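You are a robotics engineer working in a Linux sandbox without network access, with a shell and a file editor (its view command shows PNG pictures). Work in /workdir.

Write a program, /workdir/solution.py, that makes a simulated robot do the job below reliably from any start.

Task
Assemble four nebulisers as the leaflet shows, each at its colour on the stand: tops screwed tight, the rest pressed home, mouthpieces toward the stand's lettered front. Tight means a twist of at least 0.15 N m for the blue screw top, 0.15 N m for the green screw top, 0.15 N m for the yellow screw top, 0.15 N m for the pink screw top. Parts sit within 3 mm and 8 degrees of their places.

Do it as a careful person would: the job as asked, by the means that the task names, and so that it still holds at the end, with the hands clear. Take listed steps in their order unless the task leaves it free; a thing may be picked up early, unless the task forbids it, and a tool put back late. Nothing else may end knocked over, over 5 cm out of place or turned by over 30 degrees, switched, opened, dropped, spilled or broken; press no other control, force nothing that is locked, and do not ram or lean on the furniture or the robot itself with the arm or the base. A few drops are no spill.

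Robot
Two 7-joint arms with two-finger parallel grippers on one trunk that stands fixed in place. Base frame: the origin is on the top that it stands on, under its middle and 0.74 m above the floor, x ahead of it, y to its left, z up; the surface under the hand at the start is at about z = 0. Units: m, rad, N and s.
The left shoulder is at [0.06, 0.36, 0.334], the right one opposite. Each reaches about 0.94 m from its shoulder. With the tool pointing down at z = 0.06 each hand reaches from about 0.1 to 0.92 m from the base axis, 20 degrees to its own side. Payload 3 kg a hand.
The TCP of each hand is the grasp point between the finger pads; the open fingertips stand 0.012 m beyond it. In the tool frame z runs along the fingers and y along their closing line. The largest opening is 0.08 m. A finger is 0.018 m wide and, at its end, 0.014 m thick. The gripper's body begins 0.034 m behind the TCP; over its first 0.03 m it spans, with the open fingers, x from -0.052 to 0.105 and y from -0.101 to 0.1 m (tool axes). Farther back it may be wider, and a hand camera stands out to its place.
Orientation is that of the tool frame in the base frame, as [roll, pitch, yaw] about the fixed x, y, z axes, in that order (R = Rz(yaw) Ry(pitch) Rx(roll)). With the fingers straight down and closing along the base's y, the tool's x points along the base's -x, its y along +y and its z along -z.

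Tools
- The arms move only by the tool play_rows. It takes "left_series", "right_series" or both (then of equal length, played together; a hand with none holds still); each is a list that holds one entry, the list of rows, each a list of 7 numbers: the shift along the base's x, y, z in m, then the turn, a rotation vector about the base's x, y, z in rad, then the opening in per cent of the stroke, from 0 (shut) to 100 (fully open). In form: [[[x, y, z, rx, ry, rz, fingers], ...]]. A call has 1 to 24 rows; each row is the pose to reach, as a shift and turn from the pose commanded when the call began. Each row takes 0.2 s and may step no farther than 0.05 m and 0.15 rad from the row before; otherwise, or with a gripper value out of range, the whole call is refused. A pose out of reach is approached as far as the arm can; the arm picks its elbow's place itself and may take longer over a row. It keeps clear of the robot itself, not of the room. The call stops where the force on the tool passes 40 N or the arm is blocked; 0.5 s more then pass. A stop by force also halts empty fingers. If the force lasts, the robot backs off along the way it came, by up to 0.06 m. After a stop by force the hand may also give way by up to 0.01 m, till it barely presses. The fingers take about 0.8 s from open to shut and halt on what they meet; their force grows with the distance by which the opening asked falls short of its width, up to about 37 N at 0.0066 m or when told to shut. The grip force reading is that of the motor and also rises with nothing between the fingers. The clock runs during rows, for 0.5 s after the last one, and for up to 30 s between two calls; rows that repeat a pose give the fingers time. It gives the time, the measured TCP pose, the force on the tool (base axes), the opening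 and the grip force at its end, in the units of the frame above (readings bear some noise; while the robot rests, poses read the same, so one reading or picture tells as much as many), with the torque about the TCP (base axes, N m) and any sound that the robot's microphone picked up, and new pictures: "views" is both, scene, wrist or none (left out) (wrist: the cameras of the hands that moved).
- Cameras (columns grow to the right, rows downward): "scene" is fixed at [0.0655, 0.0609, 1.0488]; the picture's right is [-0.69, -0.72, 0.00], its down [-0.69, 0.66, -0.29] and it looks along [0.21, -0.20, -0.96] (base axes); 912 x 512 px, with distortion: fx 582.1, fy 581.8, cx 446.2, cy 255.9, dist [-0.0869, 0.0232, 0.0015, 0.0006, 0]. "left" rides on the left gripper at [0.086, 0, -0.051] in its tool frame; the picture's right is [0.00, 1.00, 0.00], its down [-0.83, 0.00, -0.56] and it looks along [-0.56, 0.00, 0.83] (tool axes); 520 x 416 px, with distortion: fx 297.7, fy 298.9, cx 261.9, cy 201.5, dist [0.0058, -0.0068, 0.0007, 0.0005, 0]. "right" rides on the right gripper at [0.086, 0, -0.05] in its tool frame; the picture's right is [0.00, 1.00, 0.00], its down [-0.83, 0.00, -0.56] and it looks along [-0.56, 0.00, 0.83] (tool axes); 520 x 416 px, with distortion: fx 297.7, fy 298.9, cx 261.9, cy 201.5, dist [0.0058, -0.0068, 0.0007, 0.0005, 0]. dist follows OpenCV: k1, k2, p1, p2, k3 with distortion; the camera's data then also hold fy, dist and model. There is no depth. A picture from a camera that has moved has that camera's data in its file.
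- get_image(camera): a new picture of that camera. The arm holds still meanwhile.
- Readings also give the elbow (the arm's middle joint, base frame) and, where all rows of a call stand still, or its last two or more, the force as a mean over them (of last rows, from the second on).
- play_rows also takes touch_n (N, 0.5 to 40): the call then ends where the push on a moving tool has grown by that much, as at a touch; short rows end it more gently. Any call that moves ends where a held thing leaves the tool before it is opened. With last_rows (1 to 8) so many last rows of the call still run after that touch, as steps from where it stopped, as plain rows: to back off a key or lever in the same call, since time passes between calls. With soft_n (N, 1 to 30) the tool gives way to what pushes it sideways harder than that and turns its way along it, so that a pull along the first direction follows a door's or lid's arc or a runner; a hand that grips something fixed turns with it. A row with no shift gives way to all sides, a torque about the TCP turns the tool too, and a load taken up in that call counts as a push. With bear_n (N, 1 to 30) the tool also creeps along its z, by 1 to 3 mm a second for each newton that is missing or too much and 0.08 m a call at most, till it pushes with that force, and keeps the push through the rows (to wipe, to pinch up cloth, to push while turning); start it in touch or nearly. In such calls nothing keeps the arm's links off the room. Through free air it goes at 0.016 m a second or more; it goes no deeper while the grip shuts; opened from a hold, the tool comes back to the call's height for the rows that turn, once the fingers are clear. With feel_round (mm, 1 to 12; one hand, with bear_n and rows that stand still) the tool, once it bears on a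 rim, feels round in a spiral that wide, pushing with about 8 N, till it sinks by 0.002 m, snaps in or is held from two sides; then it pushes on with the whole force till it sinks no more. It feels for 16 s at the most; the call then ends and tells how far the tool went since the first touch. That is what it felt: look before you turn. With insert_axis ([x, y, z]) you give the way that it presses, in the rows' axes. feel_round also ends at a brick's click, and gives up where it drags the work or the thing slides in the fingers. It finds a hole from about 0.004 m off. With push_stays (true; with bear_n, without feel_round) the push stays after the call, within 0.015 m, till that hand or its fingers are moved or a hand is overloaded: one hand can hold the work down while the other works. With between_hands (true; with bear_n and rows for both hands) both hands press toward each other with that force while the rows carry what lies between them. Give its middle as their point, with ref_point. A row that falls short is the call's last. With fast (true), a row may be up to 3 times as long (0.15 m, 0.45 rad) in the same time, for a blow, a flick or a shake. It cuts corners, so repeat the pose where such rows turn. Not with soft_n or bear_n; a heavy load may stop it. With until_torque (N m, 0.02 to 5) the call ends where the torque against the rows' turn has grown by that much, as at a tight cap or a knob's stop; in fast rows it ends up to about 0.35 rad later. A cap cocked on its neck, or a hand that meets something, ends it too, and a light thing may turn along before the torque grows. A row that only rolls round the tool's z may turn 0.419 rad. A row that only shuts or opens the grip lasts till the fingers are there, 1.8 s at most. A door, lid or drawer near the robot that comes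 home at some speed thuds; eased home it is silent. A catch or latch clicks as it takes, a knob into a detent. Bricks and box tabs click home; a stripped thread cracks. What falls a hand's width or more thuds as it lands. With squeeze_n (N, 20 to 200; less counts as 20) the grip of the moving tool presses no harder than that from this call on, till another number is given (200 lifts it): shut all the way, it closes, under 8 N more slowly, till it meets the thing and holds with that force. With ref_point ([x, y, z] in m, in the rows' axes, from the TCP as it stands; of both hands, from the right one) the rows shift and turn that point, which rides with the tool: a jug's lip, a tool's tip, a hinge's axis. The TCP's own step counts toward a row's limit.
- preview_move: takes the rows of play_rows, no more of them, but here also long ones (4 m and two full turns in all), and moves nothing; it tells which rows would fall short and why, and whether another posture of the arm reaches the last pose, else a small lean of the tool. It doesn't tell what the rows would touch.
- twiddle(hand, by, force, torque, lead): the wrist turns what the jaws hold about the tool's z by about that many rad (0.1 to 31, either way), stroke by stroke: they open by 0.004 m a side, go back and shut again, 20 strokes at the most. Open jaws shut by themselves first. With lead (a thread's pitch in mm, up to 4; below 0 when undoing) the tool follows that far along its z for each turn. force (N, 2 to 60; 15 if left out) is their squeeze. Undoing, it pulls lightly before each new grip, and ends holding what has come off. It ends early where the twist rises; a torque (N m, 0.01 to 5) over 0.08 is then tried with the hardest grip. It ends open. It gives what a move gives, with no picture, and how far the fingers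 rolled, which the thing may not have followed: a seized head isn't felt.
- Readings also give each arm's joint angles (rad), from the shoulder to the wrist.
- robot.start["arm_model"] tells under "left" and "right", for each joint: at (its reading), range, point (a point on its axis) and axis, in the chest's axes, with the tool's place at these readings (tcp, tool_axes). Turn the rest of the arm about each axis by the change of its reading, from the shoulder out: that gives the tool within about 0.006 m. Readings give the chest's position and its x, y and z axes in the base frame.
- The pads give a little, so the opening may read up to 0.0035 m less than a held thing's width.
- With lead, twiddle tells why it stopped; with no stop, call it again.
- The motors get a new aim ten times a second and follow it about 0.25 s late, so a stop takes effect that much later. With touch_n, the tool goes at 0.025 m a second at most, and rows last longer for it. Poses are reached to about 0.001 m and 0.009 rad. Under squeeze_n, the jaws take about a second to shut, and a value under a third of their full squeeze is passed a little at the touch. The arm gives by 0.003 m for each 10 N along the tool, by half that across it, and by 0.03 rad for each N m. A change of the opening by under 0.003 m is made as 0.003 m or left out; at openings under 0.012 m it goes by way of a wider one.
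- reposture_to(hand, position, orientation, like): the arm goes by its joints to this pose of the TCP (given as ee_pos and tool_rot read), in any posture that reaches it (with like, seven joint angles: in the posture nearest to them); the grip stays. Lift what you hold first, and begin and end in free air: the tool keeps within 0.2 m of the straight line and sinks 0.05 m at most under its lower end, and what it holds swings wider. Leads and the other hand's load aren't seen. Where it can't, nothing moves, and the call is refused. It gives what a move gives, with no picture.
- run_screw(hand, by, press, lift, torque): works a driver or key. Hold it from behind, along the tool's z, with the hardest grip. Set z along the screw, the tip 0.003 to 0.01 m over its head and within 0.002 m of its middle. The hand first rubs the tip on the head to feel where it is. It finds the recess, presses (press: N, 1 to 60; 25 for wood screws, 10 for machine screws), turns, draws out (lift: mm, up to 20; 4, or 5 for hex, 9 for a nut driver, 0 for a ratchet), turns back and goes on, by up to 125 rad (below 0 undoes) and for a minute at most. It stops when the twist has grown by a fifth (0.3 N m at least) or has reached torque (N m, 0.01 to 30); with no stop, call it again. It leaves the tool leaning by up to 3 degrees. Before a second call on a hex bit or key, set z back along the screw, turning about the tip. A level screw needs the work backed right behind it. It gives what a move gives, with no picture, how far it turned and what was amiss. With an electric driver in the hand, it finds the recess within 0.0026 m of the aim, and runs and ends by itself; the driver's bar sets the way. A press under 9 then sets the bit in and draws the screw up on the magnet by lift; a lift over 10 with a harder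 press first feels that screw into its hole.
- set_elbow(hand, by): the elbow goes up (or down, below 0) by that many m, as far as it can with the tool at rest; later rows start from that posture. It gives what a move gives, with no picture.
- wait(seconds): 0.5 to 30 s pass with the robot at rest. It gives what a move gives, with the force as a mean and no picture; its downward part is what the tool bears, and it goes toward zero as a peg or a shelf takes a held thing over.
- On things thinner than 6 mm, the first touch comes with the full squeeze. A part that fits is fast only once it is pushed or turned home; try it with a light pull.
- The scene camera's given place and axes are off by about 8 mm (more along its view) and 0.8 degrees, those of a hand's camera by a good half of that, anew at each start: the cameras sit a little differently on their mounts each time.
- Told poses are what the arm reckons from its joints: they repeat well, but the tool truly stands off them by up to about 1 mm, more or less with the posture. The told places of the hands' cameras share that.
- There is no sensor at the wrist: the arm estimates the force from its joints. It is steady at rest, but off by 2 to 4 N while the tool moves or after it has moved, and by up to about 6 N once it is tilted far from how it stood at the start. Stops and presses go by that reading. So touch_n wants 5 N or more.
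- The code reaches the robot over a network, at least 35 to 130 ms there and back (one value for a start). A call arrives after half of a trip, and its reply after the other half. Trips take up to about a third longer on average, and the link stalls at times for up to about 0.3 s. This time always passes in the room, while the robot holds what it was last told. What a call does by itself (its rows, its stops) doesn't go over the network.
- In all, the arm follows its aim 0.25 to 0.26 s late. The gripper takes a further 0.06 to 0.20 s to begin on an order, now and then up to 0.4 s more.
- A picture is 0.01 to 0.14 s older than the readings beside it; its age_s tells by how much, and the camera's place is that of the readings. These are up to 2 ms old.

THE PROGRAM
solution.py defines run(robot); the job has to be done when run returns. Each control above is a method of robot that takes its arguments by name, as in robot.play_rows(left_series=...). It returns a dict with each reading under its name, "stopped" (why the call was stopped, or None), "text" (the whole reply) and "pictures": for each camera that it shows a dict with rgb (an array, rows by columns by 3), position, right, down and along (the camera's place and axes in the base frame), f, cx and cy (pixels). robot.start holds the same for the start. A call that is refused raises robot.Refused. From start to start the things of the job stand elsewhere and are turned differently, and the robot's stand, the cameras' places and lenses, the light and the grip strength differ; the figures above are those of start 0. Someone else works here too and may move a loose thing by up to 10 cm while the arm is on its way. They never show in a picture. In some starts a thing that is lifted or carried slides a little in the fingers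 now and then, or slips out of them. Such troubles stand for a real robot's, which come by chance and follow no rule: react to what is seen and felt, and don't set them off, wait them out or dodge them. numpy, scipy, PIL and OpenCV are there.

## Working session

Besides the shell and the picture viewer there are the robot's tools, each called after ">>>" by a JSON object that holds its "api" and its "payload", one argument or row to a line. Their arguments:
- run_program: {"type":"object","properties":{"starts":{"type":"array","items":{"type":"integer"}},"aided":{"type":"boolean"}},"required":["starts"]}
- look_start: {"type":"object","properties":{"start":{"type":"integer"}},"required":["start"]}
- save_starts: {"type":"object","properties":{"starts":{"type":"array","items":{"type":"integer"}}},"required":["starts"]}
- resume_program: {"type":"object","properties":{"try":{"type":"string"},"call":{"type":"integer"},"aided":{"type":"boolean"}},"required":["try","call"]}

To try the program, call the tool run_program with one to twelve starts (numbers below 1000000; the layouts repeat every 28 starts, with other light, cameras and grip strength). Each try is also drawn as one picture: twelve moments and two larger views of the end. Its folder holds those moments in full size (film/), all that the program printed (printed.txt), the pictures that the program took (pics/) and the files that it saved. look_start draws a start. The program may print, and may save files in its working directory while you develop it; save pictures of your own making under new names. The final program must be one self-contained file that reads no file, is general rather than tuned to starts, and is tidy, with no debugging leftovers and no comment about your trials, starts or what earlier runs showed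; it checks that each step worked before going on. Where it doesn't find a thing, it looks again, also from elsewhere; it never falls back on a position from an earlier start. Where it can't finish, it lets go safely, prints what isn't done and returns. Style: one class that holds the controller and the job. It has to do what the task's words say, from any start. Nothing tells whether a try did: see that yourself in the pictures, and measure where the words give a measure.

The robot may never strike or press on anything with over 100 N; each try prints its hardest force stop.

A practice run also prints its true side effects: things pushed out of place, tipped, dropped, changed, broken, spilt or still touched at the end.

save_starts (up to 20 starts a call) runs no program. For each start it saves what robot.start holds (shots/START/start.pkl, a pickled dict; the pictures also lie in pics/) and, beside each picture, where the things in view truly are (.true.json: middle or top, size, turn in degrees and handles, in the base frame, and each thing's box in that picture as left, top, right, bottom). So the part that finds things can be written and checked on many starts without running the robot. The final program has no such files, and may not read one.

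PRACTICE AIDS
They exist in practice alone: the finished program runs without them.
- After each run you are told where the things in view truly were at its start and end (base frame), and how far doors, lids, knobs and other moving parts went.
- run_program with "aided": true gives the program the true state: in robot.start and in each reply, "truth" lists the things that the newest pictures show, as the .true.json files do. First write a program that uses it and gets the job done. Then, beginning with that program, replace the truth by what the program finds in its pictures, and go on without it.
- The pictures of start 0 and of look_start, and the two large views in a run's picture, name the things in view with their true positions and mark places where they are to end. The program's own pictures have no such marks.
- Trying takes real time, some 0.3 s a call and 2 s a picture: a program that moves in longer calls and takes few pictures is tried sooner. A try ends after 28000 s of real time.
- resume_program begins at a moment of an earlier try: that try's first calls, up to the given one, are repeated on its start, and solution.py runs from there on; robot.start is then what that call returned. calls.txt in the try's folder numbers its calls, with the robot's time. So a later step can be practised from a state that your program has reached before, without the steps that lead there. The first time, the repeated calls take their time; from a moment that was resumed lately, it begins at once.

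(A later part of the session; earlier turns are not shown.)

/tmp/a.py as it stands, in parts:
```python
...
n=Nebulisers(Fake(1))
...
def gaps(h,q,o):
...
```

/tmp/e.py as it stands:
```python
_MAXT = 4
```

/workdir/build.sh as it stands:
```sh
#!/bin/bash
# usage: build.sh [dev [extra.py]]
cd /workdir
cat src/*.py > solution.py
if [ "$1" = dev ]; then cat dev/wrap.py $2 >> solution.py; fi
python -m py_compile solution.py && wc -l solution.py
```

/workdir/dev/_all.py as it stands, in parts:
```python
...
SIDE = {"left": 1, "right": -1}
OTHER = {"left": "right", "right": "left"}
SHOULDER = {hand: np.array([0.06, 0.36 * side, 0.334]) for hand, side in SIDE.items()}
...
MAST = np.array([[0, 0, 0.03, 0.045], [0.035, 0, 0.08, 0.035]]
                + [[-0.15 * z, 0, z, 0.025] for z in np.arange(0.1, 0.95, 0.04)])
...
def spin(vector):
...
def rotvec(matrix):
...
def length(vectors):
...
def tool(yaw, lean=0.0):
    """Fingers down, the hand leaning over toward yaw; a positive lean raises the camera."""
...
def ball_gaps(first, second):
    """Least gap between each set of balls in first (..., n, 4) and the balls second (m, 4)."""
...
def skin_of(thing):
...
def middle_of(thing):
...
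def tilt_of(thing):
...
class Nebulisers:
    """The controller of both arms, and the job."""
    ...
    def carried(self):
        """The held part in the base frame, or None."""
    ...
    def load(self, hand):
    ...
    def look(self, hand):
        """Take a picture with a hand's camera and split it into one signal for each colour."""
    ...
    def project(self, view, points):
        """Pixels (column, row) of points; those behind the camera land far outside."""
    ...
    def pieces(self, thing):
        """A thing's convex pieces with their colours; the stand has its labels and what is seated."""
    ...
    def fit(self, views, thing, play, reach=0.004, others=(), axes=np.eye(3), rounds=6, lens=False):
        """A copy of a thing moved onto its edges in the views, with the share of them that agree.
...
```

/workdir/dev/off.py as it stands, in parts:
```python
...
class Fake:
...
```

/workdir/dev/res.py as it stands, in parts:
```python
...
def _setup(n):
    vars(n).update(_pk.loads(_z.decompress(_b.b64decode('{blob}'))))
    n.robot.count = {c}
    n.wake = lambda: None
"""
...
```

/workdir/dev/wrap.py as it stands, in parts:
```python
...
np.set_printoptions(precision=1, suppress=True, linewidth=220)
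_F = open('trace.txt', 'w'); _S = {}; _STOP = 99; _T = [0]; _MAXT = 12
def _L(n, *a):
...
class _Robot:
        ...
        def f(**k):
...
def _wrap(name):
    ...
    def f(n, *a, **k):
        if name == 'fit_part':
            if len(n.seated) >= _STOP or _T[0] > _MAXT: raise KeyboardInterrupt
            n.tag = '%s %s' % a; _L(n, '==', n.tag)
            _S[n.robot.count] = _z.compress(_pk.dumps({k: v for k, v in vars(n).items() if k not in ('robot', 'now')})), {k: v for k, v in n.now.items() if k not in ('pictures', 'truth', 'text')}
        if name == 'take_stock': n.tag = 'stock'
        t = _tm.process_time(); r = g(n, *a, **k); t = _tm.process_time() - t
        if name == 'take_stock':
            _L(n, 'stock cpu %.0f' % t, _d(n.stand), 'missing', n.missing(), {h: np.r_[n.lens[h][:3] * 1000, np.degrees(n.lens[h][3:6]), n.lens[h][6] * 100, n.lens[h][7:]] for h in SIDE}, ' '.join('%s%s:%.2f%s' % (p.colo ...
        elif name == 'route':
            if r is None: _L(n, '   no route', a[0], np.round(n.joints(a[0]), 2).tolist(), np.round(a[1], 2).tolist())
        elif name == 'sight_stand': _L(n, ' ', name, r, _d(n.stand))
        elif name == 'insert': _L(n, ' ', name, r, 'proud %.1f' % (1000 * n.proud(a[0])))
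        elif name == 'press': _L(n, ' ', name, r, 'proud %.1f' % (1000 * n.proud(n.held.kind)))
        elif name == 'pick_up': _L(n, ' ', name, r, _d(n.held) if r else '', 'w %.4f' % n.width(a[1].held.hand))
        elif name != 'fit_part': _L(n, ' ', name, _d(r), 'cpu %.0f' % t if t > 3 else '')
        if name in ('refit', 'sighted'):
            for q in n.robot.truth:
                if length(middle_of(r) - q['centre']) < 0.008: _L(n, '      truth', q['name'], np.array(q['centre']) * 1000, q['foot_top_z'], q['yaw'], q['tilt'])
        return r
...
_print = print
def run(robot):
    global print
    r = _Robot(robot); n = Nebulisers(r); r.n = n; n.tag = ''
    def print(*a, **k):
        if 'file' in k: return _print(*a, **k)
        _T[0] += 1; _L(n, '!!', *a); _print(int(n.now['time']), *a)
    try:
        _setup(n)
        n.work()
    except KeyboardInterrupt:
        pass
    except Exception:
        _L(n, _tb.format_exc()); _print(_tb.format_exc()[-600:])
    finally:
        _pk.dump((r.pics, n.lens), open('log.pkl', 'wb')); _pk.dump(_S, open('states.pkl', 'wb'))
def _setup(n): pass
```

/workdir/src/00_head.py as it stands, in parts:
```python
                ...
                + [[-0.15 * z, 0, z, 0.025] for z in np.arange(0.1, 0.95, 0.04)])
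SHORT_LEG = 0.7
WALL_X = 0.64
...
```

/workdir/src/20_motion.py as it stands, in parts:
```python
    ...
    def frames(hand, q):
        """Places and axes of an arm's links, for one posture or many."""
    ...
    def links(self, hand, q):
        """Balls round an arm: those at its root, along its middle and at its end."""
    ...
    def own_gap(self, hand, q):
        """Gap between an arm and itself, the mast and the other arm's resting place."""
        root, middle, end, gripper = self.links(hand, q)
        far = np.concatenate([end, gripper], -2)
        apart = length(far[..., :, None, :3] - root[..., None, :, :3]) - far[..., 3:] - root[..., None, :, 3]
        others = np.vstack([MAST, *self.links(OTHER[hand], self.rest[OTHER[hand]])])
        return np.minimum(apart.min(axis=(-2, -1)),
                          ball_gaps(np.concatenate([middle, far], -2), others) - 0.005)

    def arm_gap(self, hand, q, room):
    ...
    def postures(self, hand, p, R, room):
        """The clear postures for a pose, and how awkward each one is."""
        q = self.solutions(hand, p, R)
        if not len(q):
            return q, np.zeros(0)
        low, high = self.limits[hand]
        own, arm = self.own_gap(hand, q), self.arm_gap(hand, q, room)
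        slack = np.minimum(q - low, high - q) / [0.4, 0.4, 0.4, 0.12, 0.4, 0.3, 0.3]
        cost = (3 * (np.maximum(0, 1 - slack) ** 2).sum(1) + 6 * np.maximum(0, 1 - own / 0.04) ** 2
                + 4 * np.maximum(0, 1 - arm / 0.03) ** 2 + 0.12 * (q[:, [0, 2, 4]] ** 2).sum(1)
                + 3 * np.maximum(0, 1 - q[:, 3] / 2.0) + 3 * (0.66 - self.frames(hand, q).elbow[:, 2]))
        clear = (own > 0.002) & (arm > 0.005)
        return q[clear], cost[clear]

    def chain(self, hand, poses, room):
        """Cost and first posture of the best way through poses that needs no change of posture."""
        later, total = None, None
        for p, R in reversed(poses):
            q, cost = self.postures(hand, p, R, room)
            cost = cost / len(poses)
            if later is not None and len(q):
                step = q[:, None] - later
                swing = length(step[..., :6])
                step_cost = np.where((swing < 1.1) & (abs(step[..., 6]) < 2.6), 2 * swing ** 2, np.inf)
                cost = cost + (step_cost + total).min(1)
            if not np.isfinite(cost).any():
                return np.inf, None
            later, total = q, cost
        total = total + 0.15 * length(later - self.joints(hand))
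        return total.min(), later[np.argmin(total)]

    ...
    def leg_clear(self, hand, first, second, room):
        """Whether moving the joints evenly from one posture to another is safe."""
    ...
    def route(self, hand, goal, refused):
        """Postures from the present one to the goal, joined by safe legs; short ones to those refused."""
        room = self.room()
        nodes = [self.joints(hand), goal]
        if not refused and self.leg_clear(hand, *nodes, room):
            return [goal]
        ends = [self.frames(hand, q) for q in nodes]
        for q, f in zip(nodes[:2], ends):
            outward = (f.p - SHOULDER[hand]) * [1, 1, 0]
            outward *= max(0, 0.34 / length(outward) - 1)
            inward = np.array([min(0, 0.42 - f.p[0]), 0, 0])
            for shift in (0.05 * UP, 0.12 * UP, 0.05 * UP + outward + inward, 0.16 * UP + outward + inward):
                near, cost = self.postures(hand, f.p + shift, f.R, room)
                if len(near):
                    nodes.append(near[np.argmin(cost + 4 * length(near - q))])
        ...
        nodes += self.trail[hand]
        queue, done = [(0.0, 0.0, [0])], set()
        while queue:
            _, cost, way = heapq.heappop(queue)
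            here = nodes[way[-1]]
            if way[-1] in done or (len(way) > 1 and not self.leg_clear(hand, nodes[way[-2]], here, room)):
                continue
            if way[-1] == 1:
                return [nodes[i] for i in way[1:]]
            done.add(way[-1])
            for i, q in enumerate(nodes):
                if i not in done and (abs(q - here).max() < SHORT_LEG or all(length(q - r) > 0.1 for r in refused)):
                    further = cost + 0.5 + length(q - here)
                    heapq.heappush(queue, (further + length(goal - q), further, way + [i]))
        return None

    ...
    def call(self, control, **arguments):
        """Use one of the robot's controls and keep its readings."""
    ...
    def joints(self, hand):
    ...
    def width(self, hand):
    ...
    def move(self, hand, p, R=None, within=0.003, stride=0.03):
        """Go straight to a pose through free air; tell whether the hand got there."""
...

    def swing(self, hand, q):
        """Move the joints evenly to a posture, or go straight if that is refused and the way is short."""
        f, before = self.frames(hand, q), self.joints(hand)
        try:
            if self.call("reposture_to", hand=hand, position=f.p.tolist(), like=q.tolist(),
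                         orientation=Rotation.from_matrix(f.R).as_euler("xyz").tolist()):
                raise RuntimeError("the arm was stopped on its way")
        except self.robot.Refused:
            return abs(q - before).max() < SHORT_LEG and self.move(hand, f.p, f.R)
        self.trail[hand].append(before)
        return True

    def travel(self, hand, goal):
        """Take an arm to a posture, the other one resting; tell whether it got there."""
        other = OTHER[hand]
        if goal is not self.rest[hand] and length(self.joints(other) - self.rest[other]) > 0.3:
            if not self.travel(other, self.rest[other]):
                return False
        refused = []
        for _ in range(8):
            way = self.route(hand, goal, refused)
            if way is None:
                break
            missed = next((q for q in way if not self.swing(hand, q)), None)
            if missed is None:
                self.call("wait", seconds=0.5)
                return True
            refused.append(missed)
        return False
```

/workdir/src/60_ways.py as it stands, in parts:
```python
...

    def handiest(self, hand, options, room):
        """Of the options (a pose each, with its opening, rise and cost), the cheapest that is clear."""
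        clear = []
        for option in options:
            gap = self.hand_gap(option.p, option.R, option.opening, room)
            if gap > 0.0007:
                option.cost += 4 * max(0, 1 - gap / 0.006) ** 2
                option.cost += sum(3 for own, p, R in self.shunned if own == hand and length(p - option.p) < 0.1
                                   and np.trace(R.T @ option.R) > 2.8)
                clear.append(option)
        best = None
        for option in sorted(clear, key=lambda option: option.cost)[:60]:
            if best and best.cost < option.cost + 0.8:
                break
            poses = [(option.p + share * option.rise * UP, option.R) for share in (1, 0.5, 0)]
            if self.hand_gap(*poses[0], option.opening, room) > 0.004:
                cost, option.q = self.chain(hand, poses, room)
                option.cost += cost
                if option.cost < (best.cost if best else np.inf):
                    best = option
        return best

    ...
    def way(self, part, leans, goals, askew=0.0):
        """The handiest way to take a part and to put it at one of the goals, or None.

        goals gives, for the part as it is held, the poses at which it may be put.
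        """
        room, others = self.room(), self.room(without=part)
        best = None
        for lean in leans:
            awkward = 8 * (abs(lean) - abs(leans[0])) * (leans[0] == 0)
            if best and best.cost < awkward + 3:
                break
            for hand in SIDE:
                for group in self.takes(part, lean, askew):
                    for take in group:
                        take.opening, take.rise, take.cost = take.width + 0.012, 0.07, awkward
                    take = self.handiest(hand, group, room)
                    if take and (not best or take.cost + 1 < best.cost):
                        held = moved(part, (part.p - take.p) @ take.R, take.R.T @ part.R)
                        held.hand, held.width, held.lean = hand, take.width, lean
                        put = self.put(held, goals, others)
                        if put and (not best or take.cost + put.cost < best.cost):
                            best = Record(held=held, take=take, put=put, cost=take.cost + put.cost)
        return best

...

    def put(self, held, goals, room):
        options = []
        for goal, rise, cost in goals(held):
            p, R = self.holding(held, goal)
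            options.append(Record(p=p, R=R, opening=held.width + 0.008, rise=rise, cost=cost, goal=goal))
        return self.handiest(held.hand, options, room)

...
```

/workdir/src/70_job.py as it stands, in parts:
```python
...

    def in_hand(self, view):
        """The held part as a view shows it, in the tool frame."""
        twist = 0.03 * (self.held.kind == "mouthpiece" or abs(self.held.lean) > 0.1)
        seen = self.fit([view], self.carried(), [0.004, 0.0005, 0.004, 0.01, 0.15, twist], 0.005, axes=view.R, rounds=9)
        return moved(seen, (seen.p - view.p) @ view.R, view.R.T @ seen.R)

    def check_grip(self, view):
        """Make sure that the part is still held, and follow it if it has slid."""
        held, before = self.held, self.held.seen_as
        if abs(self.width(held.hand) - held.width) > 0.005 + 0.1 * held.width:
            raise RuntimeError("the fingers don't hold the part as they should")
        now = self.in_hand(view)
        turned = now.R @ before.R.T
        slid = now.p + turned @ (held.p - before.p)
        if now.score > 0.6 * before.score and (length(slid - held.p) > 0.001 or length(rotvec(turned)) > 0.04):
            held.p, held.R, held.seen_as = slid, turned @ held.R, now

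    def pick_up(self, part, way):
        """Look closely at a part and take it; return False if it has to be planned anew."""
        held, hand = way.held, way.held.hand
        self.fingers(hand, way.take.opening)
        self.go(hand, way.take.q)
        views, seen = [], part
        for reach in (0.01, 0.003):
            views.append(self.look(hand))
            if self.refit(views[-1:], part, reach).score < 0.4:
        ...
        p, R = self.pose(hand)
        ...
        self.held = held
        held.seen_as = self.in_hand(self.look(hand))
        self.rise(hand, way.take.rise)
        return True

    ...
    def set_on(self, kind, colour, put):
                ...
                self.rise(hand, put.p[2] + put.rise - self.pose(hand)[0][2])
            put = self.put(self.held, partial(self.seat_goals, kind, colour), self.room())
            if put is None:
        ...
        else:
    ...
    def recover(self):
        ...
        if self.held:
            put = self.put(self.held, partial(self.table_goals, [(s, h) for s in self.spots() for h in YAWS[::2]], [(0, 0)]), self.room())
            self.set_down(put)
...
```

```bash
cd /workdir && cat >> /tmp/a.py <<'E'
print()
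def feat(h,a,q):
    Q=np.linspace(a,q,30); f=n.frames(h,Q); root,middle,end,gripper=n.links(h,Q)
    g=(length(gripper[..., :, None, :3] - root[..., None, :, :3]) - gripper[..., 3:] - root[..., None, :, 3])
    e=(length(end[..., :, None, :3] - root[..., None, :, :3]) - end[..., 3:] - root[..., None, :, 3])
    gf=(length(gripper[..., :, None, :3] - np.concatenate([end[:,:4],middle],1)[..., None, :, :3]) - gripper[..., 3:] - np.concatenate([end[:,:4],middle],1)[..., None, :, 3])
    return np.array([length(f.p-np.linspace(f.p[0],f.p[-1],30)).max()*1000,(min(f.p[0,2],f.p[-1,2])-f.p[:,2].min())*1000,np.degrees(np.arccos(np.clip(-f.R[:,2,2],-1,1))).max(),g.min()*1000,e.min()*1000,gf.min()*1000,length(f.wrist-SHOULDER[h]).min()*1000]).round()
for h,a,q,got,s,o in D:
    g=gaps(h,np.linspace(a,q,30)[3:],o)
    if got is None and g[0]>35 and g[2]>45: print('REF',feat(h,a,q),a,q)
F=np.array([feat(h,a,got) for h,a,q,got,s,o in D if got is not None])
for k in range(7): print(np.sort(F[:,k])[:6],np.sort(F[:,k])[-6:])
E
python /tmp/a.py | tail -28
```

```text
REF [ 95.   0.  34.  46.  53.  59. 294.] [-0.46 -0.51  1.25  2.73 -2.68 -0.49  0.75] [ 1.75 -0.32 -1.83  2.79 -2.67 -0.55 -2.38]
REF [ 78.   0.  34.  42.  41.  63. 246.] [-0.86 -0.35 -0.04  2.5  -0.01  1.   -0.79] [ 0.09 -1.12 -1.4   2.93 -0.87  1.6   0.75]
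REF [ 54.  35.  16. 159.  57.  59. 283.] [-0.36 -0.31  1.44  2.75  0.65  0.52  1.8 ] [-1.22  0.67  1.71  2.82 -1.09  0.77 -1.12]
REF [113.  30.  26. 124.  99.  59. 299.] [-0.36 -0.31  1.44  2.75  0.65  0.52  1.8 ] [-1.39  0.98  2.08  2.77 -0.89  1.19 -1.18]
REF [142.  12.  17. 125.  64.  59. 251.] [ 0.81  0.24 -1.39  2.73 -2.56 -0.43 -1.12] [ 0.84 -0.18  0.04  2.92  0.02  0.41 -3.29]
REF [107.   6.  21. 125.  55.  59. 244.] [ 0.81  0.24 -1.39  2.73 -2.56 -0.43 -1.12] [ 0.33 -0.52 -0.39  2.94 -0.3   0.71 -3.29]
REF [ 99.   2.  26. 125.  51.  59. 280.] [ 0.81  0.24 -1.39  2.73 -2.56 -0.43 -1.12] [ 0.68 -0.71 -1.27  2.83 -0.99  0.84 -2.86]
REF [141.   1.  32. 125.  73.  59. 309.] [ 0.81  0.24 -1.39  2.73 -2.56 -0.43 -1.12] [ 0.56 -0.95 -0.94  2.74 -0.78  1.21 -2.92]
REF [107.   6.  21. 125.  55.  63. 244.] [ 0.81  0.24 -1.39  2.73 -2.56 -0.43 -1.12] [ 0.33 -0.52 -0.39  2.94 -0.3   0.71 -1.12]
REF [112.   6.  22. 125.  58.  59. 251.] [ 0.81  0.24 -1.39  2.73 -2.56 -0.43 -1.12] [-0.46 -0.49 -0.33  2.92 -0.24  0.7  -3.29]
REF [112.   6.  22. 125.  58.  63. 251.] [ 0.81  0.24 -1.39  2.73 -2.56 -0.43 -1.12] [-0.46 -0.49 -0.33  2.92 -0.24  0.7  -1.12]
REF [112.   7.  21. 125.  58.  63. 251.] [ 0.81  0.24 -1.39  2.73 -2.56 -0.43 -1.12] [-0.46 -0.48 -0.33  2.92 -0.24  0.7  -0.79]
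REF [123.   0.  20. 105.  77.  59. 305.] [ 1.42  0.24 -1.97  2.7  -2.73 -0.57 -0.91] [ 0.5   0.07  0.06  2.75 -0.02  0.32 -2.56]
REF [132.  22.  22. 105.  76.  59. 305.] [ 1.42  0.24 -1.97  2.7  -2.73 -0.57 -0.91] [ 0.63 -0.1  -0.07  2.75 -0.02  0.48 -2.56]
REF [119.  34.  22. 105.  48.  59. 244.] [ 1.42  0.24 -1.97  2.7  -2.73 -0.57 -0.91] [ 0.33 -0.52 -0.39  2.94 -0.3   0.71 -2.56]
REF [122.  32.  26. 105.  58.  59. 289.] [ 1.42  0.24 -1.97  2.7  -2.73 -0.57 -0.91] [ 0.63 -0.89 -1.14  2.8  -0.94  1.06 -2.86]
REF [119.  34.  22. 105.  48.  63. 244.] [ 1.42  0.24 -1.97  2.7  -2.73 -0.57 -0.91] [ 0.33 -0.52 -0.39  2.94 -0.3   0.71 -0.91]
REF [127.  33.  22. 105.  52.  59. 251.] [ 1.42  0.24 -1.97  2.7  -2.73 -0.57 -0.91] [-0.46 -0.49 -0.33  2.92 -0.24  0.7  -2.56]
REF [127.  33.  22. 105.  52.  63. 251.] [ 1.42  0.24 -1.97  2.7  -2.73 -0.57 -0.91] [-0.46 -0.49 -0.33  2.92 -0.24  0.7  -0.91]
REF [127.  33.  22. 105.  52.  63. 251.] [ 1.42  0.24 -1.97  2.7  -2.73 -0.57 -0.91] [-0.46 -0.48 -0.33  2.92 -0.24  0.7  -0.79]
[0. 1. 6. 6. 7. 7.] [143. 145. 145. 147. 148. 148.]
[0. 0. 0. 0. 0. 0.] [22. 23. 30. 32. 32. 34.]
[0. 0. 0. 0. 1. 1.] [52. 52. 52. 56. 57. 62.]
[38. 42. 48. 48. 60. 60.] [381. 388. 389. 414. 434. 455.]
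[23. 23. 27. 27. 30. 42.] [241. 242. 242. 242. 243. 268.]
[59. 59. 59. 59. 59. 59.] [75. 75. 75. 75. 76. 77.]
[221. 221. 221. 221. 222. 222.] [467. 471. 471. 473. 497. 524.]
```

```bash
cd /workdir && python - <<'E'
s=open('src/20_motion.py').read()
s=s.replace('''        """Gap between an arm and itself, the mast and the other arm's resting place."""''','''        """How much farther an arm is than it has to be from itself, the mast and the resting arm."""''')
s=s.replace('''        others = np.vstack([MAST, *self.links(OTHER[hand], self.rest[OTHER[hand]])])
        return np.minimum(apart.min(axis=(-2, -1)),
                          ball_gaps(np.concatenate([middle, far], -2), others) - 0.005)
''','''        moving, other = np.concatenate([middle, far], -2), np.vstack(self.links(OTHER[hand], self.rest[OTHER[hand]]))
        return np.minimum.reduce([apart.min(axis=(-2, -1)) - 0.025, ball_gaps(moving, MAST) - 0.007,
                                  ball_gaps(moving, other) - 0.035])
''')
s=s.replace("6 * np.maximum(0, 1 - own / 0.04) ** 2","6 * np.maximum(0, 1 - own / 0.03) ** 2")
open('src/20_motion.py','w').write(s)
E
cat > dev/x5.py <<'E'
def _test(n, *a):
    hand = n.held.hand; robot = n.robot
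    rng = np.random.default_rng(5); out = []
    room = n.room(); k = 0
    while k < 120:
        p = np.array([rng.uniform(0.15, 0.45), rng.uniform(-0.3, 0.6) * SIDE[hand], rng.uniform(0.14, 0.2)])
        R = tool(rng.uniform(0, 6.3), rng.choice([0, 0, 0, 0, 0.3, -0.3, 0.9]))
        q, c = n.postures(hand, p, R, room)
        if not len(q) or c.min() > 6: continue
        q = q[np.argmin(c + rng.uniform(0, 2.5, len(c)))]
        a = n.joints(hand)
        if not n.leg_clear(hand, a, q, room): continue
        k += 1
        try:
            s = n.call('reposture_to', hand=hand, position=p.tolist(), like=q.tolist(), orientation=Rotation.from_matrix(R).as_euler('xyz').tolist())
            out.append((hand, a, q, n.joints(hand), s, n.joints(OTHER[hand])))
        except robot.Refused as e:
            out.append((hand, a, q, None, str(e), n.joints(OTHER[hand])))
        _pk.dump(out, open('rep.pkl', 'wb'))
    _print(len(out), sum(o[3] is None for o in out), {o[4] for o in out})
    raise KeyboardInterrupt
Nebulisers.set_on = _test
_MAXT = 0
E
grep "==" runs/024_start1/trace.txt; python dev/res.py 024_start1 142 99 dev/x5.py
```

```text
  81  109.0 == cup blue
 142  208.0 == cup blue
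 169  255.6 == cup green
 199  290.9 == cup yellow
 228  327.3 == cup pink
 260  369.8 == cone blue
 291  409.4 == cone green
1539 solution.py
```

>>> {"api": "resume_program", "payload": {
  "try": "024_start1",
  "call": 142,
  "aided": true
}}

```text
start 1: the program ran to its end; ended at 207 s after 0 calls; force stops 0; side effects: none; picture: runs/025_start1/film.png
truly, at the start (base frame, m): nebuliser stand middle [0.277, 0.06, 0.017], turned -88.0 degrees; jet cone middle [0.193, -0.297, 0.019], turned -142.0 degrees; jet cone middle [0.28, 0.455, 0.023], turned -90.0 degrees; jet cone middle [0.355, -0.355, 0.023], turned -90.0 degrees; jet cone middle [0.355, 0.335, 0.023], turned -90.0 degrees; blue nebuliser cup middle [0.355, 0.395, 0.025], turned -90.0 degrees; blue screw top middle [0.43, 0.395, 0.024], turned -90.0 degrees; blue valve chamber middle [0.43, -0.175, 0.024], turned -90.0 degrees; blue mouthpiece middle [0.273, 0.335, 0.03], turned -90.0 degrees; green nebuliser cup middle [0.355, -0.235, 0.025], turned -90.0 degrees; green screw top middle [0.43, -0.295, 0.024], turned -90.0 degrees; green valve chamber middle [0.355, 0.275, 0.024], turned -90.0 degrees; green mouthpiece middle [0.268, -0.174, 0.017], turned 43.0 degrees; yellow nebuliser cup middle [0.43, 0.335, 0.025], turned -90.0 degrees; yellow screw top middle [0.28, 0.395, 0.024], turned -90.0 degrees; yellow valve chamber middle [0.355, -0.175, 0.024], turned -90.0 degrees
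truly, at the end (base frame, m): nebuliser stand middle [0.277, 0.06, 0.017], turned -88.0 degrees; jet cone middle [0.193, -0.297, 0.019], turned -142.0 degrees; jet cone middle [0.28, 0.455, 0.023], turned -90.0 degrees; jet cone middle [0.355, -0.355, 0.023], turned -90.0 degrees; jet cone middle [0.355, 0.335, 0.023], turned -90.0 degrees; blue nebuliser cup middle [0.389, 0.06, 0.021], turned -61.0 degrees; blue screw top middle [0.43, 0.395, 0.024], turned -90.0 degrees; blue valve chamber middle [0.43, -0.175, 0.024], turned -90.0 degrees; blue mouthpiece middle [0.273, 0.335, 0.03], turned -90.0 degrees; green nebuliser cup middle [0.355, -0.235, 0.025], turned -90.0 degrees; green screw top middle [0.43, -0.295, 0.024], turned -90.0 degrees; green valve chamber middle [0.355, 0.275, 0.024], turned -90.0 degrees; green mouthpiece middle [0.268, -0.174, 0.017], turned 43.0 degrees; yellow nebuliser cup middle [0.43, 0.335, 0.025], turned -90.0 degrees; yellow screw top middle [0.28, 0.395, 0.024], turned -90.0 degrees; yellow valve chamber middle [0.355, -0.175, 0.024], turned -90.0 degrees
Traceback (most recent call last):
  File "solution.py", line 1503, in run
    n.work()
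    ~~~~~~^^
  File "solution.py", line 1420, in work
    self.fit_part(*step)
    ~~~~~~~~~~~~~^^^^^^^
  File "solution.py", line 1475, in f
    _S[n.robot.count] = _z.compress(_pk.dumps({k: v for k, v in vars(n).items() if k not in ('robot', 'now')})), {k: v for k, v in n.now.items() if k not in ('pictures', 'truth', 'text')}
                                    ~~~~~~~~~^^^^^^^^^^^^^^^^^^^^^^^^^^^^^^^^^^^^^^^^^^^^^^^^^^^^^^^^^^^^^^^^^
AttributeError: Can't get local object '_setup.<locals>.<lambda>'
```

```bash
cd /workdir && sed -i 's/    n.wake = lambda: None/    Nebulisers.wake = lambda n: None/' dev/res.py && python dev/res.py 024_start1 142 99 dev/x5.py
```

```text
1539 solution.py
```

>>> {"api": "resume_program", "payload": {
  "try": "024_start1",
  "call": 142,
  "aided": true
}}

```text
start 1: the program ran to its end; ended at 610 s after 183 calls; force stops 0; side effects: none; picture: runs/026_start1/film.png
truly, at the start (base frame, m): nebuliser stand middle [0.277, 0.06, 0.017], turned -88.0 degrees; jet cone middle [0.193, -0.297, 0.019], turned -142.0 degrees; jet cone middle [0.28, 0.455, 0.023], turned -90.0 degrees; jet cone middle [0.355, -0.355, 0.023], turned -90.0 degrees; jet cone middle [0.355, 0.335, 0.023], turned -90.0 degrees; blue nebuliser cup middle [0.355, 0.395, 0.025], turned -90.0 degrees; blue screw top middle [0.43, 0.395, 0.024], turned -90.0 degrees; blue valve chamber middle [0.43, -0.175, 0.024], turned -90.0 degrees; blue mouthpiece middle [0.273, 0.335, 0.03], turned -90.0 degrees; green nebuliser cup middle [0.355, -0.235, 0.025], turned -90.0 degrees; green screw top middle [0.43, -0.295, 0.024], turned -90.0 degrees; green valve chamber middle [0.355, 0.275, 0.024], turned -90.0 degrees; green mouthpiece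 middle [0.268, -0.174, 0.017], turned 43.0 degrees; yellow nebuliser cup middle [0.43, 0.335, 0.025], turned -90.0 degrees; yellow screw top middle [0.28, 0.395, 0.024], turned -90.0 degrees; yellow valve chamber middle [0.355, -0.175, 0.024], turned -90.0 degrees
truly, at the end (base frame, m): nebuliser stand middle [0.277, 0.06, 0.017], turned -88.0 degrees; jet cone middle [0.193, -0.297, 0.019], turned -142.0 degrees; jet cone middle [0.28, 0.455, 0.023], turned -90.0 degrees; jet cone middle [0.355, -0.355, 0.023], turned -90.0 degrees; jet cone middle [0.355, 0.335, 0.023], turned -90.0 degrees; blue nebuliser cup middle [0.064, 0.003, 0.017], turned 7.0 degrees; blue valve chamber middle [0.43, -0.175, 0.024], turned -90.0 degrees; blue mouthpiece middle [0.273, 0.335, 0.03], turned -90.0 degrees; green nebuliser cup middle [0.355, -0.235, 0.025], turned -90.0 degrees; green screw top middle [0.43, -0.295, 0.024], turned -90.0 degrees; green valve chamber middle [0.355, 0.275, 0.024], turned -90.0 degrees; green mouthpiece middle [0.268, -0.174, 0.017], turned 43.0 degrees; yellow screw top middle [0.28, 0.395, 0.024], turned -90.0 degrees; yellow valve chamber middle [0.355, -0.175, 0.024], turned -90.0 degrees; yellow infant mask middle [0.43, -0.355, 0.027], turned -90.0 degrees; pink nebuliser cup middle [0.26, -0.3, 0.025], turned 168.0 degrees
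469 blue cup: a part slipped out of the fingers
```

```bash
cd /workdir && cat > /tmp/a.py <<'E'
exec(open('/workdir/dev/off.py').read())
n=Nebulisers(Fake(1))
D=pickle.load(open('runs/026_start1/rep.pkl','rb'))
def feat(h,a,q):
    Q=np.linspace(a,q,30); f=n.frames(h,Q); t=np.degrees(np.arccos(np.clip(-f.R[:,2,2],-1,1)))
    up=f.R[:,2,:]  # base z in tool frame
    ch=np.degrees(np.arccos(np.clip(up@up[0],-1,1))); ce=np.degrees(np.arccos(np.clip(up@up[-1],-1,1)))
    return np.array([length(f.p-np.linspace(f.p[0],f.p[-1],30)).max()*1000,(min(f.p[0,2],f.p[-1,2])-f.p[:,2].min())*1000,t[0],t[-1],t.max(),ch.max(),ch[-1],ch.max()-ch[-1],n.own_gap(h,Q).min()*1000]).round()
print(len(D),'dev sink t0 t1 tmax chmax chend excess own')
for h,a,q,got,s,o in D:
    if got is None: print('REF',feat(h,a,q))
F=np.array([feat(h,a,got) for h,a,q,got,s,o in D if got is not None])
print(F[np.argsort(-F[:,7])][:14])
print(max(abs(got-q).max() for h,a,q,got,s,o in D if got is not None))
E
python /tmp/a.py; grep -A3 "slipped\|left the tool" runs/026_start1/trace.txt | cut -c1-400 | head
```

```text
69 dev sink t0 t1 tmax chmax chend excess own
REF [29.  0. 52.  0. 52. 52. 52.  0. 50.]
REF [102.   0.  17.   0.  17.  19.  17.   2.  57.]
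REF [13.  0.  0. 17. 17. 17. 17.  0.  4.]
REF [21.  0.  0. 52. 52. 52. 52.  0. 18.]
REF [35. 17.  0. 52. 52. 52. 52.  0. 49.]
REF [126.   0.   0.   0.  27.  27.   0.  27.  18.]
REF [110.  23.   0.  52.  57.  57.  52.   5.  63.]
REF [ 14.   0.   0.  52.  52.  52.  52.   0. 143.]
[[111.  34.   0.   0.  16.  16.   0.  16.  37.]
 [118.   2.   0.   0.  16.  16.   0.  15.  39.]
 [110.   8.   0.   0.  15.  16.   0.  15. 105.]
 [ 72.   0.   0.   0.  12.  12.   0.  12.  53.]
 [123.   0.   0.   0.  13.  12.   0.  12.  29.]
 [ 38.  16.   0.   0.  10.  10.   0.  10.  48.]
 [142.   0.   0.   0.  10.  10.   0.  10.  37.]
 [ 50.   0.  51.  51.  52.  10.   0.  10. 102.]
 [ 83.   0.  17.   0.  18.  26.  17.  10.  97.]
 [ 60.   0.   0.   0.  10.  10.   0.  10. 143.]
 [126.   0.   0.   0.   9.   9.   0.   9.  71.]
 [112.   0.   0.   0.   9.   9.   0.   9. 116.]
 [ 74.   0.   0.   0.   7.   7.   0.   7.  29.]
 [ 29.   0.  17.  17.  17.   8.   1.   7.  16.]]
0.1401559565925955
 215  469.0    > reposture_to r [] [425.3  63.4 317. ] F [0.9, -0.5, 0.3] w 0.0 q7 0.84 {'stopped': 'stopped (right hand): the held thing left the tool; the commanded pose is now the measured one', 'heard': 'thud', 'stopped (right hand)': 'the held thing left the tool; the commanded pose is now the measured one'}
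 215  469.0 !! blue cup: a part slipped out of the fingers
 317  609.8 stock cpu 50 None stand [279.6  59.7  19.4] tilt 0.0 yaw -87.6 sc 0.86/2580 missing [] {'left': array([ 0.9,  0.1,  6.1, -0.6, -0. ,  0.1,  0.2, -0.4, -0.7, -0.2]), 'right': array([ 4. , -4.3,  8. ,  0.5,  0.1,  0.2,  0.2, -0.9, -0.7, -0.2])} ymas:0.93 pcup:0.93 gcup:0.91 ptop:0.85 bval:0.84 ycup:0.83 btop:0.83 yval:0.81 pmas:0.80 pval:0.80 ytop:0.75 gtop:0.74 bmou:0.72 gval:0.72 bcup:
```

```bash
cd /workdir && cat >> /tmp/a.py <<'E'
print()
def feat2(h,a,q):
    Q=np.linspace(a,q,30); f=n.frames(h,Q); up=f.R[:,2,:]; z=f.R[:,:,2]
    S=np.array([spin(t*rotvec(f.R[-1]@f.R[0].T))@f.R[0] for t in np.linspace(0,1,30)])
    ang=lambda c: np.degrees(np.arccos(np.clip(c,-1,1)))
    lin=np.linspace(up[0],up[-1],30); lin/=length(lin)[:,None]
    return np.array([ang((up*S[:,2,:]).sum(1)).max(),ang((up@S[:,2,:].T).max(1)).max(),ang((up*lin).sum(1)).max(),ang((up@lin.T).max(1)).max(),ang((z*S[:,:,2]).sum(1)).max(),np.degrees(length(rotvec(f.R[-1]@f.R[0].T))),ang(up[0]@up[-1]),abs(q-a).max()*10,n.own_gap(h,Q).min()*1000,f.p[0,2]*1000,f.p[-1,2]*1000]).round()
for h,a,q,got,s,o in D:
    if got is None: print('REF',feat2(h,a,q))
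F=np.array([feat2(h,a,got) for h,a,q,got,s,o in D if got is not None])
print(F[np.argsort(-F[:,0])][:16])
E
python /tmp/a.py | tail -25
```

```text
REF [  3.   2.  13.  13.   5. 105.  52.  15.  50. 187. 197.]
REF [ 12.   6.  10.   4.  12. 110.  17.  20.  57. 148. 162.]
REF [  1.   1.   1.   1.   0.  48.  17.   6.   4. 164. 173.]
REF [ 56.  37.  41.  31.  17. 150.  52.  39.  18. 164. 144.]
REF [ 55.  36.  35.  29.  27. 167.  52.  30.  49. 156. 147.]
REF [ 27.  27.  27.  27.  27. 173.   0.  22.  18. 193. 158.]
REF [ 21.  18.  33.  31.  19. 118.  52.  27.  63. 192. 153.]
REF [ 19.  10.  32.  27.  22. 162.  52.  27. 143. 142. 159.]
[[ 51.  27.  42.  27.  30. 156.  35.  27.  63. 179. 187.]
 [ 34.  31.  19.  19.  49. 126.  52.  23.  91. 180. 182.]
 [ 26.  17.  21.  16.   4. 146.  17.  49. 108. 189. 195.]
 [ 20.  13.  13.  11.   8. 171.  17.  30. 100. 165. 157.]
 [ 18.  13.  16.  11.   4.  68.  17.  47.  70. 162. 148.]
 [ 18.  13.  14.  11.   7. 110.  17.  34.  27. 142. 164.]
 [ 18.  16.  15.  14.  14.  90.  17.  42.  71. 172. 199.]
 [ 18.  15.  15.  14.  20. 102.  17.  36. 109. 164. 143.]
 [ 18.  14.  13.  11.  11. 120.  17.  29.  41. 193. 162.]
 [ 17.  16.  17.  16.  15.  35.  35.  26.  59. 187. 148.]
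 [ 16.  16.  16.  16.  16.  11.   0.  31.  39. 156. 164.]
 [ 16.  11.  15.  10.   4.  41.  17.  41.  96. 156. 184.]
 [ 16.  16.  16.  16.  16.  30.   0.  38.  37. 197. 193.]
 [ 15.  15.  15.  15.  15.  42.   0.  16. 105. 186. 170.]
 [ 14.  13.  22.  21.  14.  86.  52.  10.  19. 161. 190.]
 [ 14.  11.  19.  16.  14. 178.  17.  40.  97. 195. 162.]]
```

```bash
cd /workdir && grep "stock" runs/026_start1/trace.txt | cut -c280-700; sed -n '/== cone blue/,/== cone green/p' runs/024_start1/trace.txt | cut -c1-220; tail -22 runs/024_start1/trace.txt | grep -v REFUSED | head -3 | cut -c1-200
```

```text
:0.91 ptop:0.85 bval:0.84 ycup:0.83 btop:0.83 yval:0.81 pmas:0.80 pval:0.80 ytop:0.75 gtop:0.74 bmou:0.72 gval:0.72 bcup:0.81(89) gmou:0.59(87) wcon:0.82 wcon:0.78 wcon:0.73 wcon:0.70
 260  369.8 == cone blue
 260  369.8   way way right lean 0.00 cost 2.4+1.1 take [355.9 333.9  41. ] put [275.  170.9  78.4] 
 268  386.3   refit white cone [354.5 335.6   2.2] tilt 0.0 yaw -0.0 sc 0.84/88 
 268  386.3       truth jet cone [355. 335.  23.] [0.004, 0.042] -90.0 0
 268  386.3   refit white cone [354.5 335.6   2.2] tilt 0.0 yaw -0.0 sc 0.84/88 
 268  386.3       truth jet cone [355. 335.  23.] [0.004, 0.042] -90.0 0
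 270  387.6   refit white cone [353.9 337.1   0.9] tilt 0.0 yaw -0.0 sc 0.77/133 
 270  387.6       truth jet cone [355. 335.  23.] [0.004, 0.042] -90.0 0
 270  387.6   refit white cone [354.3 336.4   1.4] tilt 0.0 yaw -0.0 sc 0.77/221 
 270  387.6       truth jet cone [355. 335.  23.] [0.004, 0.042] -90.0 0
 277  394.1   in_hand white cone [-2.3 -0.5 38.9] tilt 174.0 yaw -60.0 sc 0.67/132 
 278  395.6   pick_up True white cone [-0.5 -0.1 37.4] tilt 179.9 yaw -59.8 sc 0.75/147 w 0.0122
 281  399.6   in_hand white cone [ 0.9 -0.2 36.9] tilt 177.9 yaw -59.9 sc 0.87/114 
 281  399.6   sight_stand True None stand [279.4  61.1  21.3] tilt 0.0 yaw -87.7 sc 0.87/442
 281  399.6   sight_place white cone [274.9 173.8  39.1] tilt 0.0 yaw -87.7 sc 0.00/0 
 283  400.7   in_hand white cone [ 0.7 -0.3 36.7] tilt 178.1 yaw -59.9 sc 0.89/116 
 283  400.7   sight_stand True None stand [279.4  61.1  21.5] tilt 0.0 yaw -87.7 sc 0.83/874
 283  400.7   sight_place white cone [275.  173.7  39. ] tilt 0.0 yaw -87.7 sc 0.00/0 
 287  405.7    > play_rows r ['touch_n'] [278.4 175.7  78. ] F [-3.8, -2.2, 1.7] w 0.0122 q7 0.71 {'stopped': 'stopped in row 6 (right hand): the force on the tool changed by as much as was asked; the commanded pose now 
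 287  405.7   insert True proud 3.1
 291  409.4   sight_stand True None stand [279.5  61.3  21.1] tilt 0.0 yaw -87.7 sc 0.86/466
 291  409.4   sight_place white cone [275.  174.   38.8] tilt 0.0 yaw -87.7 sc 0.00/0 
 291  409.4   sighted white cone [274.5 173.4  38.8] tilt 0.0 yaw -87.7 sc 0.70/99 
 291  409.4       truth jet cone [274. 174.  59.] [0.04, 0.078] -177.0 0
 291  409.4 == cone green
    raise RuntimeError("there is no clear way for the arm")
RuntimeError: there is no clear way for the arm
```

```bash
cd /workdir && python - <<'E'
s=open('src/20_motion.py').read()
i=s.index("    def swing("); j=s.index("    def travel(")
s=s[:i]+'''    def swing(self, hand, q, splits=3):
        """Move the joints evenly to a posture; a way that is refused is gone in short, straight pieces."""
        f, before = self.frames(hand, q), self.joints(hand)
        try:
            if self.call("reposture_to", hand=hand, position=f.p.tolist(), like=q.tolist(),
                         orientation=Rotation.from_matrix(f.R).as_euler("xyz").tolist()):
                raise RuntimeError("the arm was stopped on its way")
        except self.robot.Refused:
            if abs(q - before)[:6].max() < SHORT_LEG and abs(q - before)[6] < 2 * SHORT_LEG:
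                return self.move(hand, f.p, f.R)
            return (splits > 0 and self.swing(hand, (before + q) / 2, splits - 1)
                    and self.leg_clear(hand, self.joints(hand), q, self.room()) and self.swing(hand, q, splits - 1))
        self.trail[hand].append(before)
        return True

'''+s[j:]
s=s.replace('''        for _ in range(8):
            way = self.route(hand, goal, refused)
            if way is None:
                break
            missed = next((q for q in way if not self.swing(hand, q)), None)
            if missed is None:
                self.call("wait", seconds=0.5)
                return True
            refused.append(missed)
        return False
''','''        for _ in range(6):
            way = self.route(hand, goal, refused)
            if way is None:
                break
            for before, q in zip(way, way[1:]):
                if length(self.joints(hand) - before) > 0.3 and not self.leg_clear(hand, self.joints(hand), q, self.room()):
                    break
                if not self.swing(hand, q):
                    refused.append((self.joints(hand), q))
                    break
            else:
                self.call("wait", seconds=0.5)
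                return True
        return False
''')
s=s.replace('''"""Postures from the present one to the goal, joined by safe legs; short ones to those refused."""''','''"""Postures from the present one to the goal, joined by safe legs other than the refused ones."""''')
s=s.replace("            return [goal]\n","            return nodes\n")
s=s.replace("return [nodes[i] for i in way[1:]]","return [nodes[i] for i in way]")
s=s.replace("if i not in done and (abs(q - here).max() < SHORT_LEG or all(length(q - r) > 0.1 for r in refused)):","if i not in done and not any(length(a - here) + length(b - q) < 0.3 for a, b in refused):")
s=s.replace('''    def chain(self, hand, poses, room):''','''    def chain(self, hand, poses, room, start=None):''')
s=s.replace('''        total = total + 0.15 * length(later - self.joints(hand))
''','''        if start is None:
            total = total + 0.15 * length(later - self.joints(hand))
        else:
            total = total + 0.3 * (np.square(later - start) @ [0.3, 1, 0.3, 1, 1, 1, 0.2])
''')
open('src/20_motion.py','w').write(s)
s=open('src/00_head.py').read()
s=s.replace("SHORT_LEG = 0.7","SHORT_LEG = 0.5")
open('src/00_head.py','w').write(s)

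s=open('src/60_ways.py').read()
s=s.replace("def handiest(self, hand, options, room):","def handiest(self, hand, options, room, start=None):")
s=s.replace("self.chain(hand, poses, room)","self.chain(hand, poses, room, start)")
s=s.replace("put = self.put(held, goals, others)","put = self.put(held, goals, others, take.q)")
s=s.replace("def put(self, held, goals, room):","def put(self, held, goals, room, start):")
s=s.replace("return self.handiest(held.hand, options, room)","return self.handiest(held.hand, options, room, start)")
open('src/60_ways.py','w').write(s)

s=open('src/70_job.py').read()
i=s.index("    def in_hand("); j=s.index("    def pick_up(")
s=s[:i]+'''    def in_hand(self, view):
        """The held part as a view shows it."""
        twist = 0.02 * (self.held.kind == "mouthpiece" or abs(self.held.lean) > 0.1)
        return self.fit([view], self.carried(), [0.0005, 0.0003, 0.003, 0.003, 0.02, twist], 0.007, axes=view.R, rounds=9)

    def check_grip(self, view):
        """Make sure that the part is still held, and follow it if it has slid."""
        held = self.held
        if abs(self.width(held.hand) - held.width) > 0.005 + 0.1 * held.width:
            raise RuntimeError("the fingers don't hold the part as they should")
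        seen = self.in_hand(view)
        before, now = (self.project(view, skin_of(part)[:, :3]) for part in (self.carried(), seen))
        if seen.score > 0.5 and length(now - before).max() > 5:
            held.p, held.R = (seen.p - view.p) @ view.R, view.R.T @ seen.R

'''+s[j:]
s=s.replace("        held.seen_as = self.in_hand(self.look(hand))\n","")
s=s.replace("partial(self.seat_goals, kind, colour), self.room())","partial(self.seat_goals, kind, colour), self.room(), self.joints(hand))")
s=s.replace("[(0, 0)]), self.room())","[(0, 0)]), self.room(), self.joints(hand))")
open('src/70_job.py','w').write(s)

s=open('dev/wrap.py').read()
s=s.replace("""        elif name == 'sight_stand':""","""        elif name == 'in_hand':
            v = a[0]; loc = lambda x: (x - v.p) @ v.R * 1000; c = n.carried()
            px = length(n.project(v, skin_of(c)[:, :3]) - n.project(v, skin_of(r)[:, :3])).max()
            tr = [(loc(np.array(q['centre'])), q['tilt']) for q in n.robot.truth if length(middle_of(c) - q['centre']) < 0.015]
            _L(n, '  in_hand px %.1f sc %.2f/%d' % (px, r.score, r.seen), 'mid', loc(middle_of(c)), '->', loc(middle_of(r)), 'tilt %.1f -> %.1f' % (np.degrees(tilt_of(c)), np.degrees(tilt_of(r))), 'truth', *tr[:1])
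            _H.append((n.robot.count, Record(**vars(n.held)), tr))
        elif name == 'sight_stand':""")
s=s.replace("_S = {};","_S = {}; _H = [];")
s=s.replace("_pk.dump(_S, open('states.pkl', 'wb'))","_pk.dump(_S, open('states.pkl', 'wb')); _pk.dump(_H, open('held.pkl', 'wb'))")
s=s.replace("if name in ('refit', 'sighted'):","if name == 'sighted' or (name == 'refit' and len(a[0]) > 1):")
s=s.replace("        elif name != 'fit_part': _L","        elif name == 'sight_place': pass\n        elif name != 'fit_part': _L")
open('dev/wrap.py','w').write(s)
E
echo "_MAXT = 5" > /tmp/e.py; ./build.sh dev /tmp/e.py
```

```text
1525 solution.py
```

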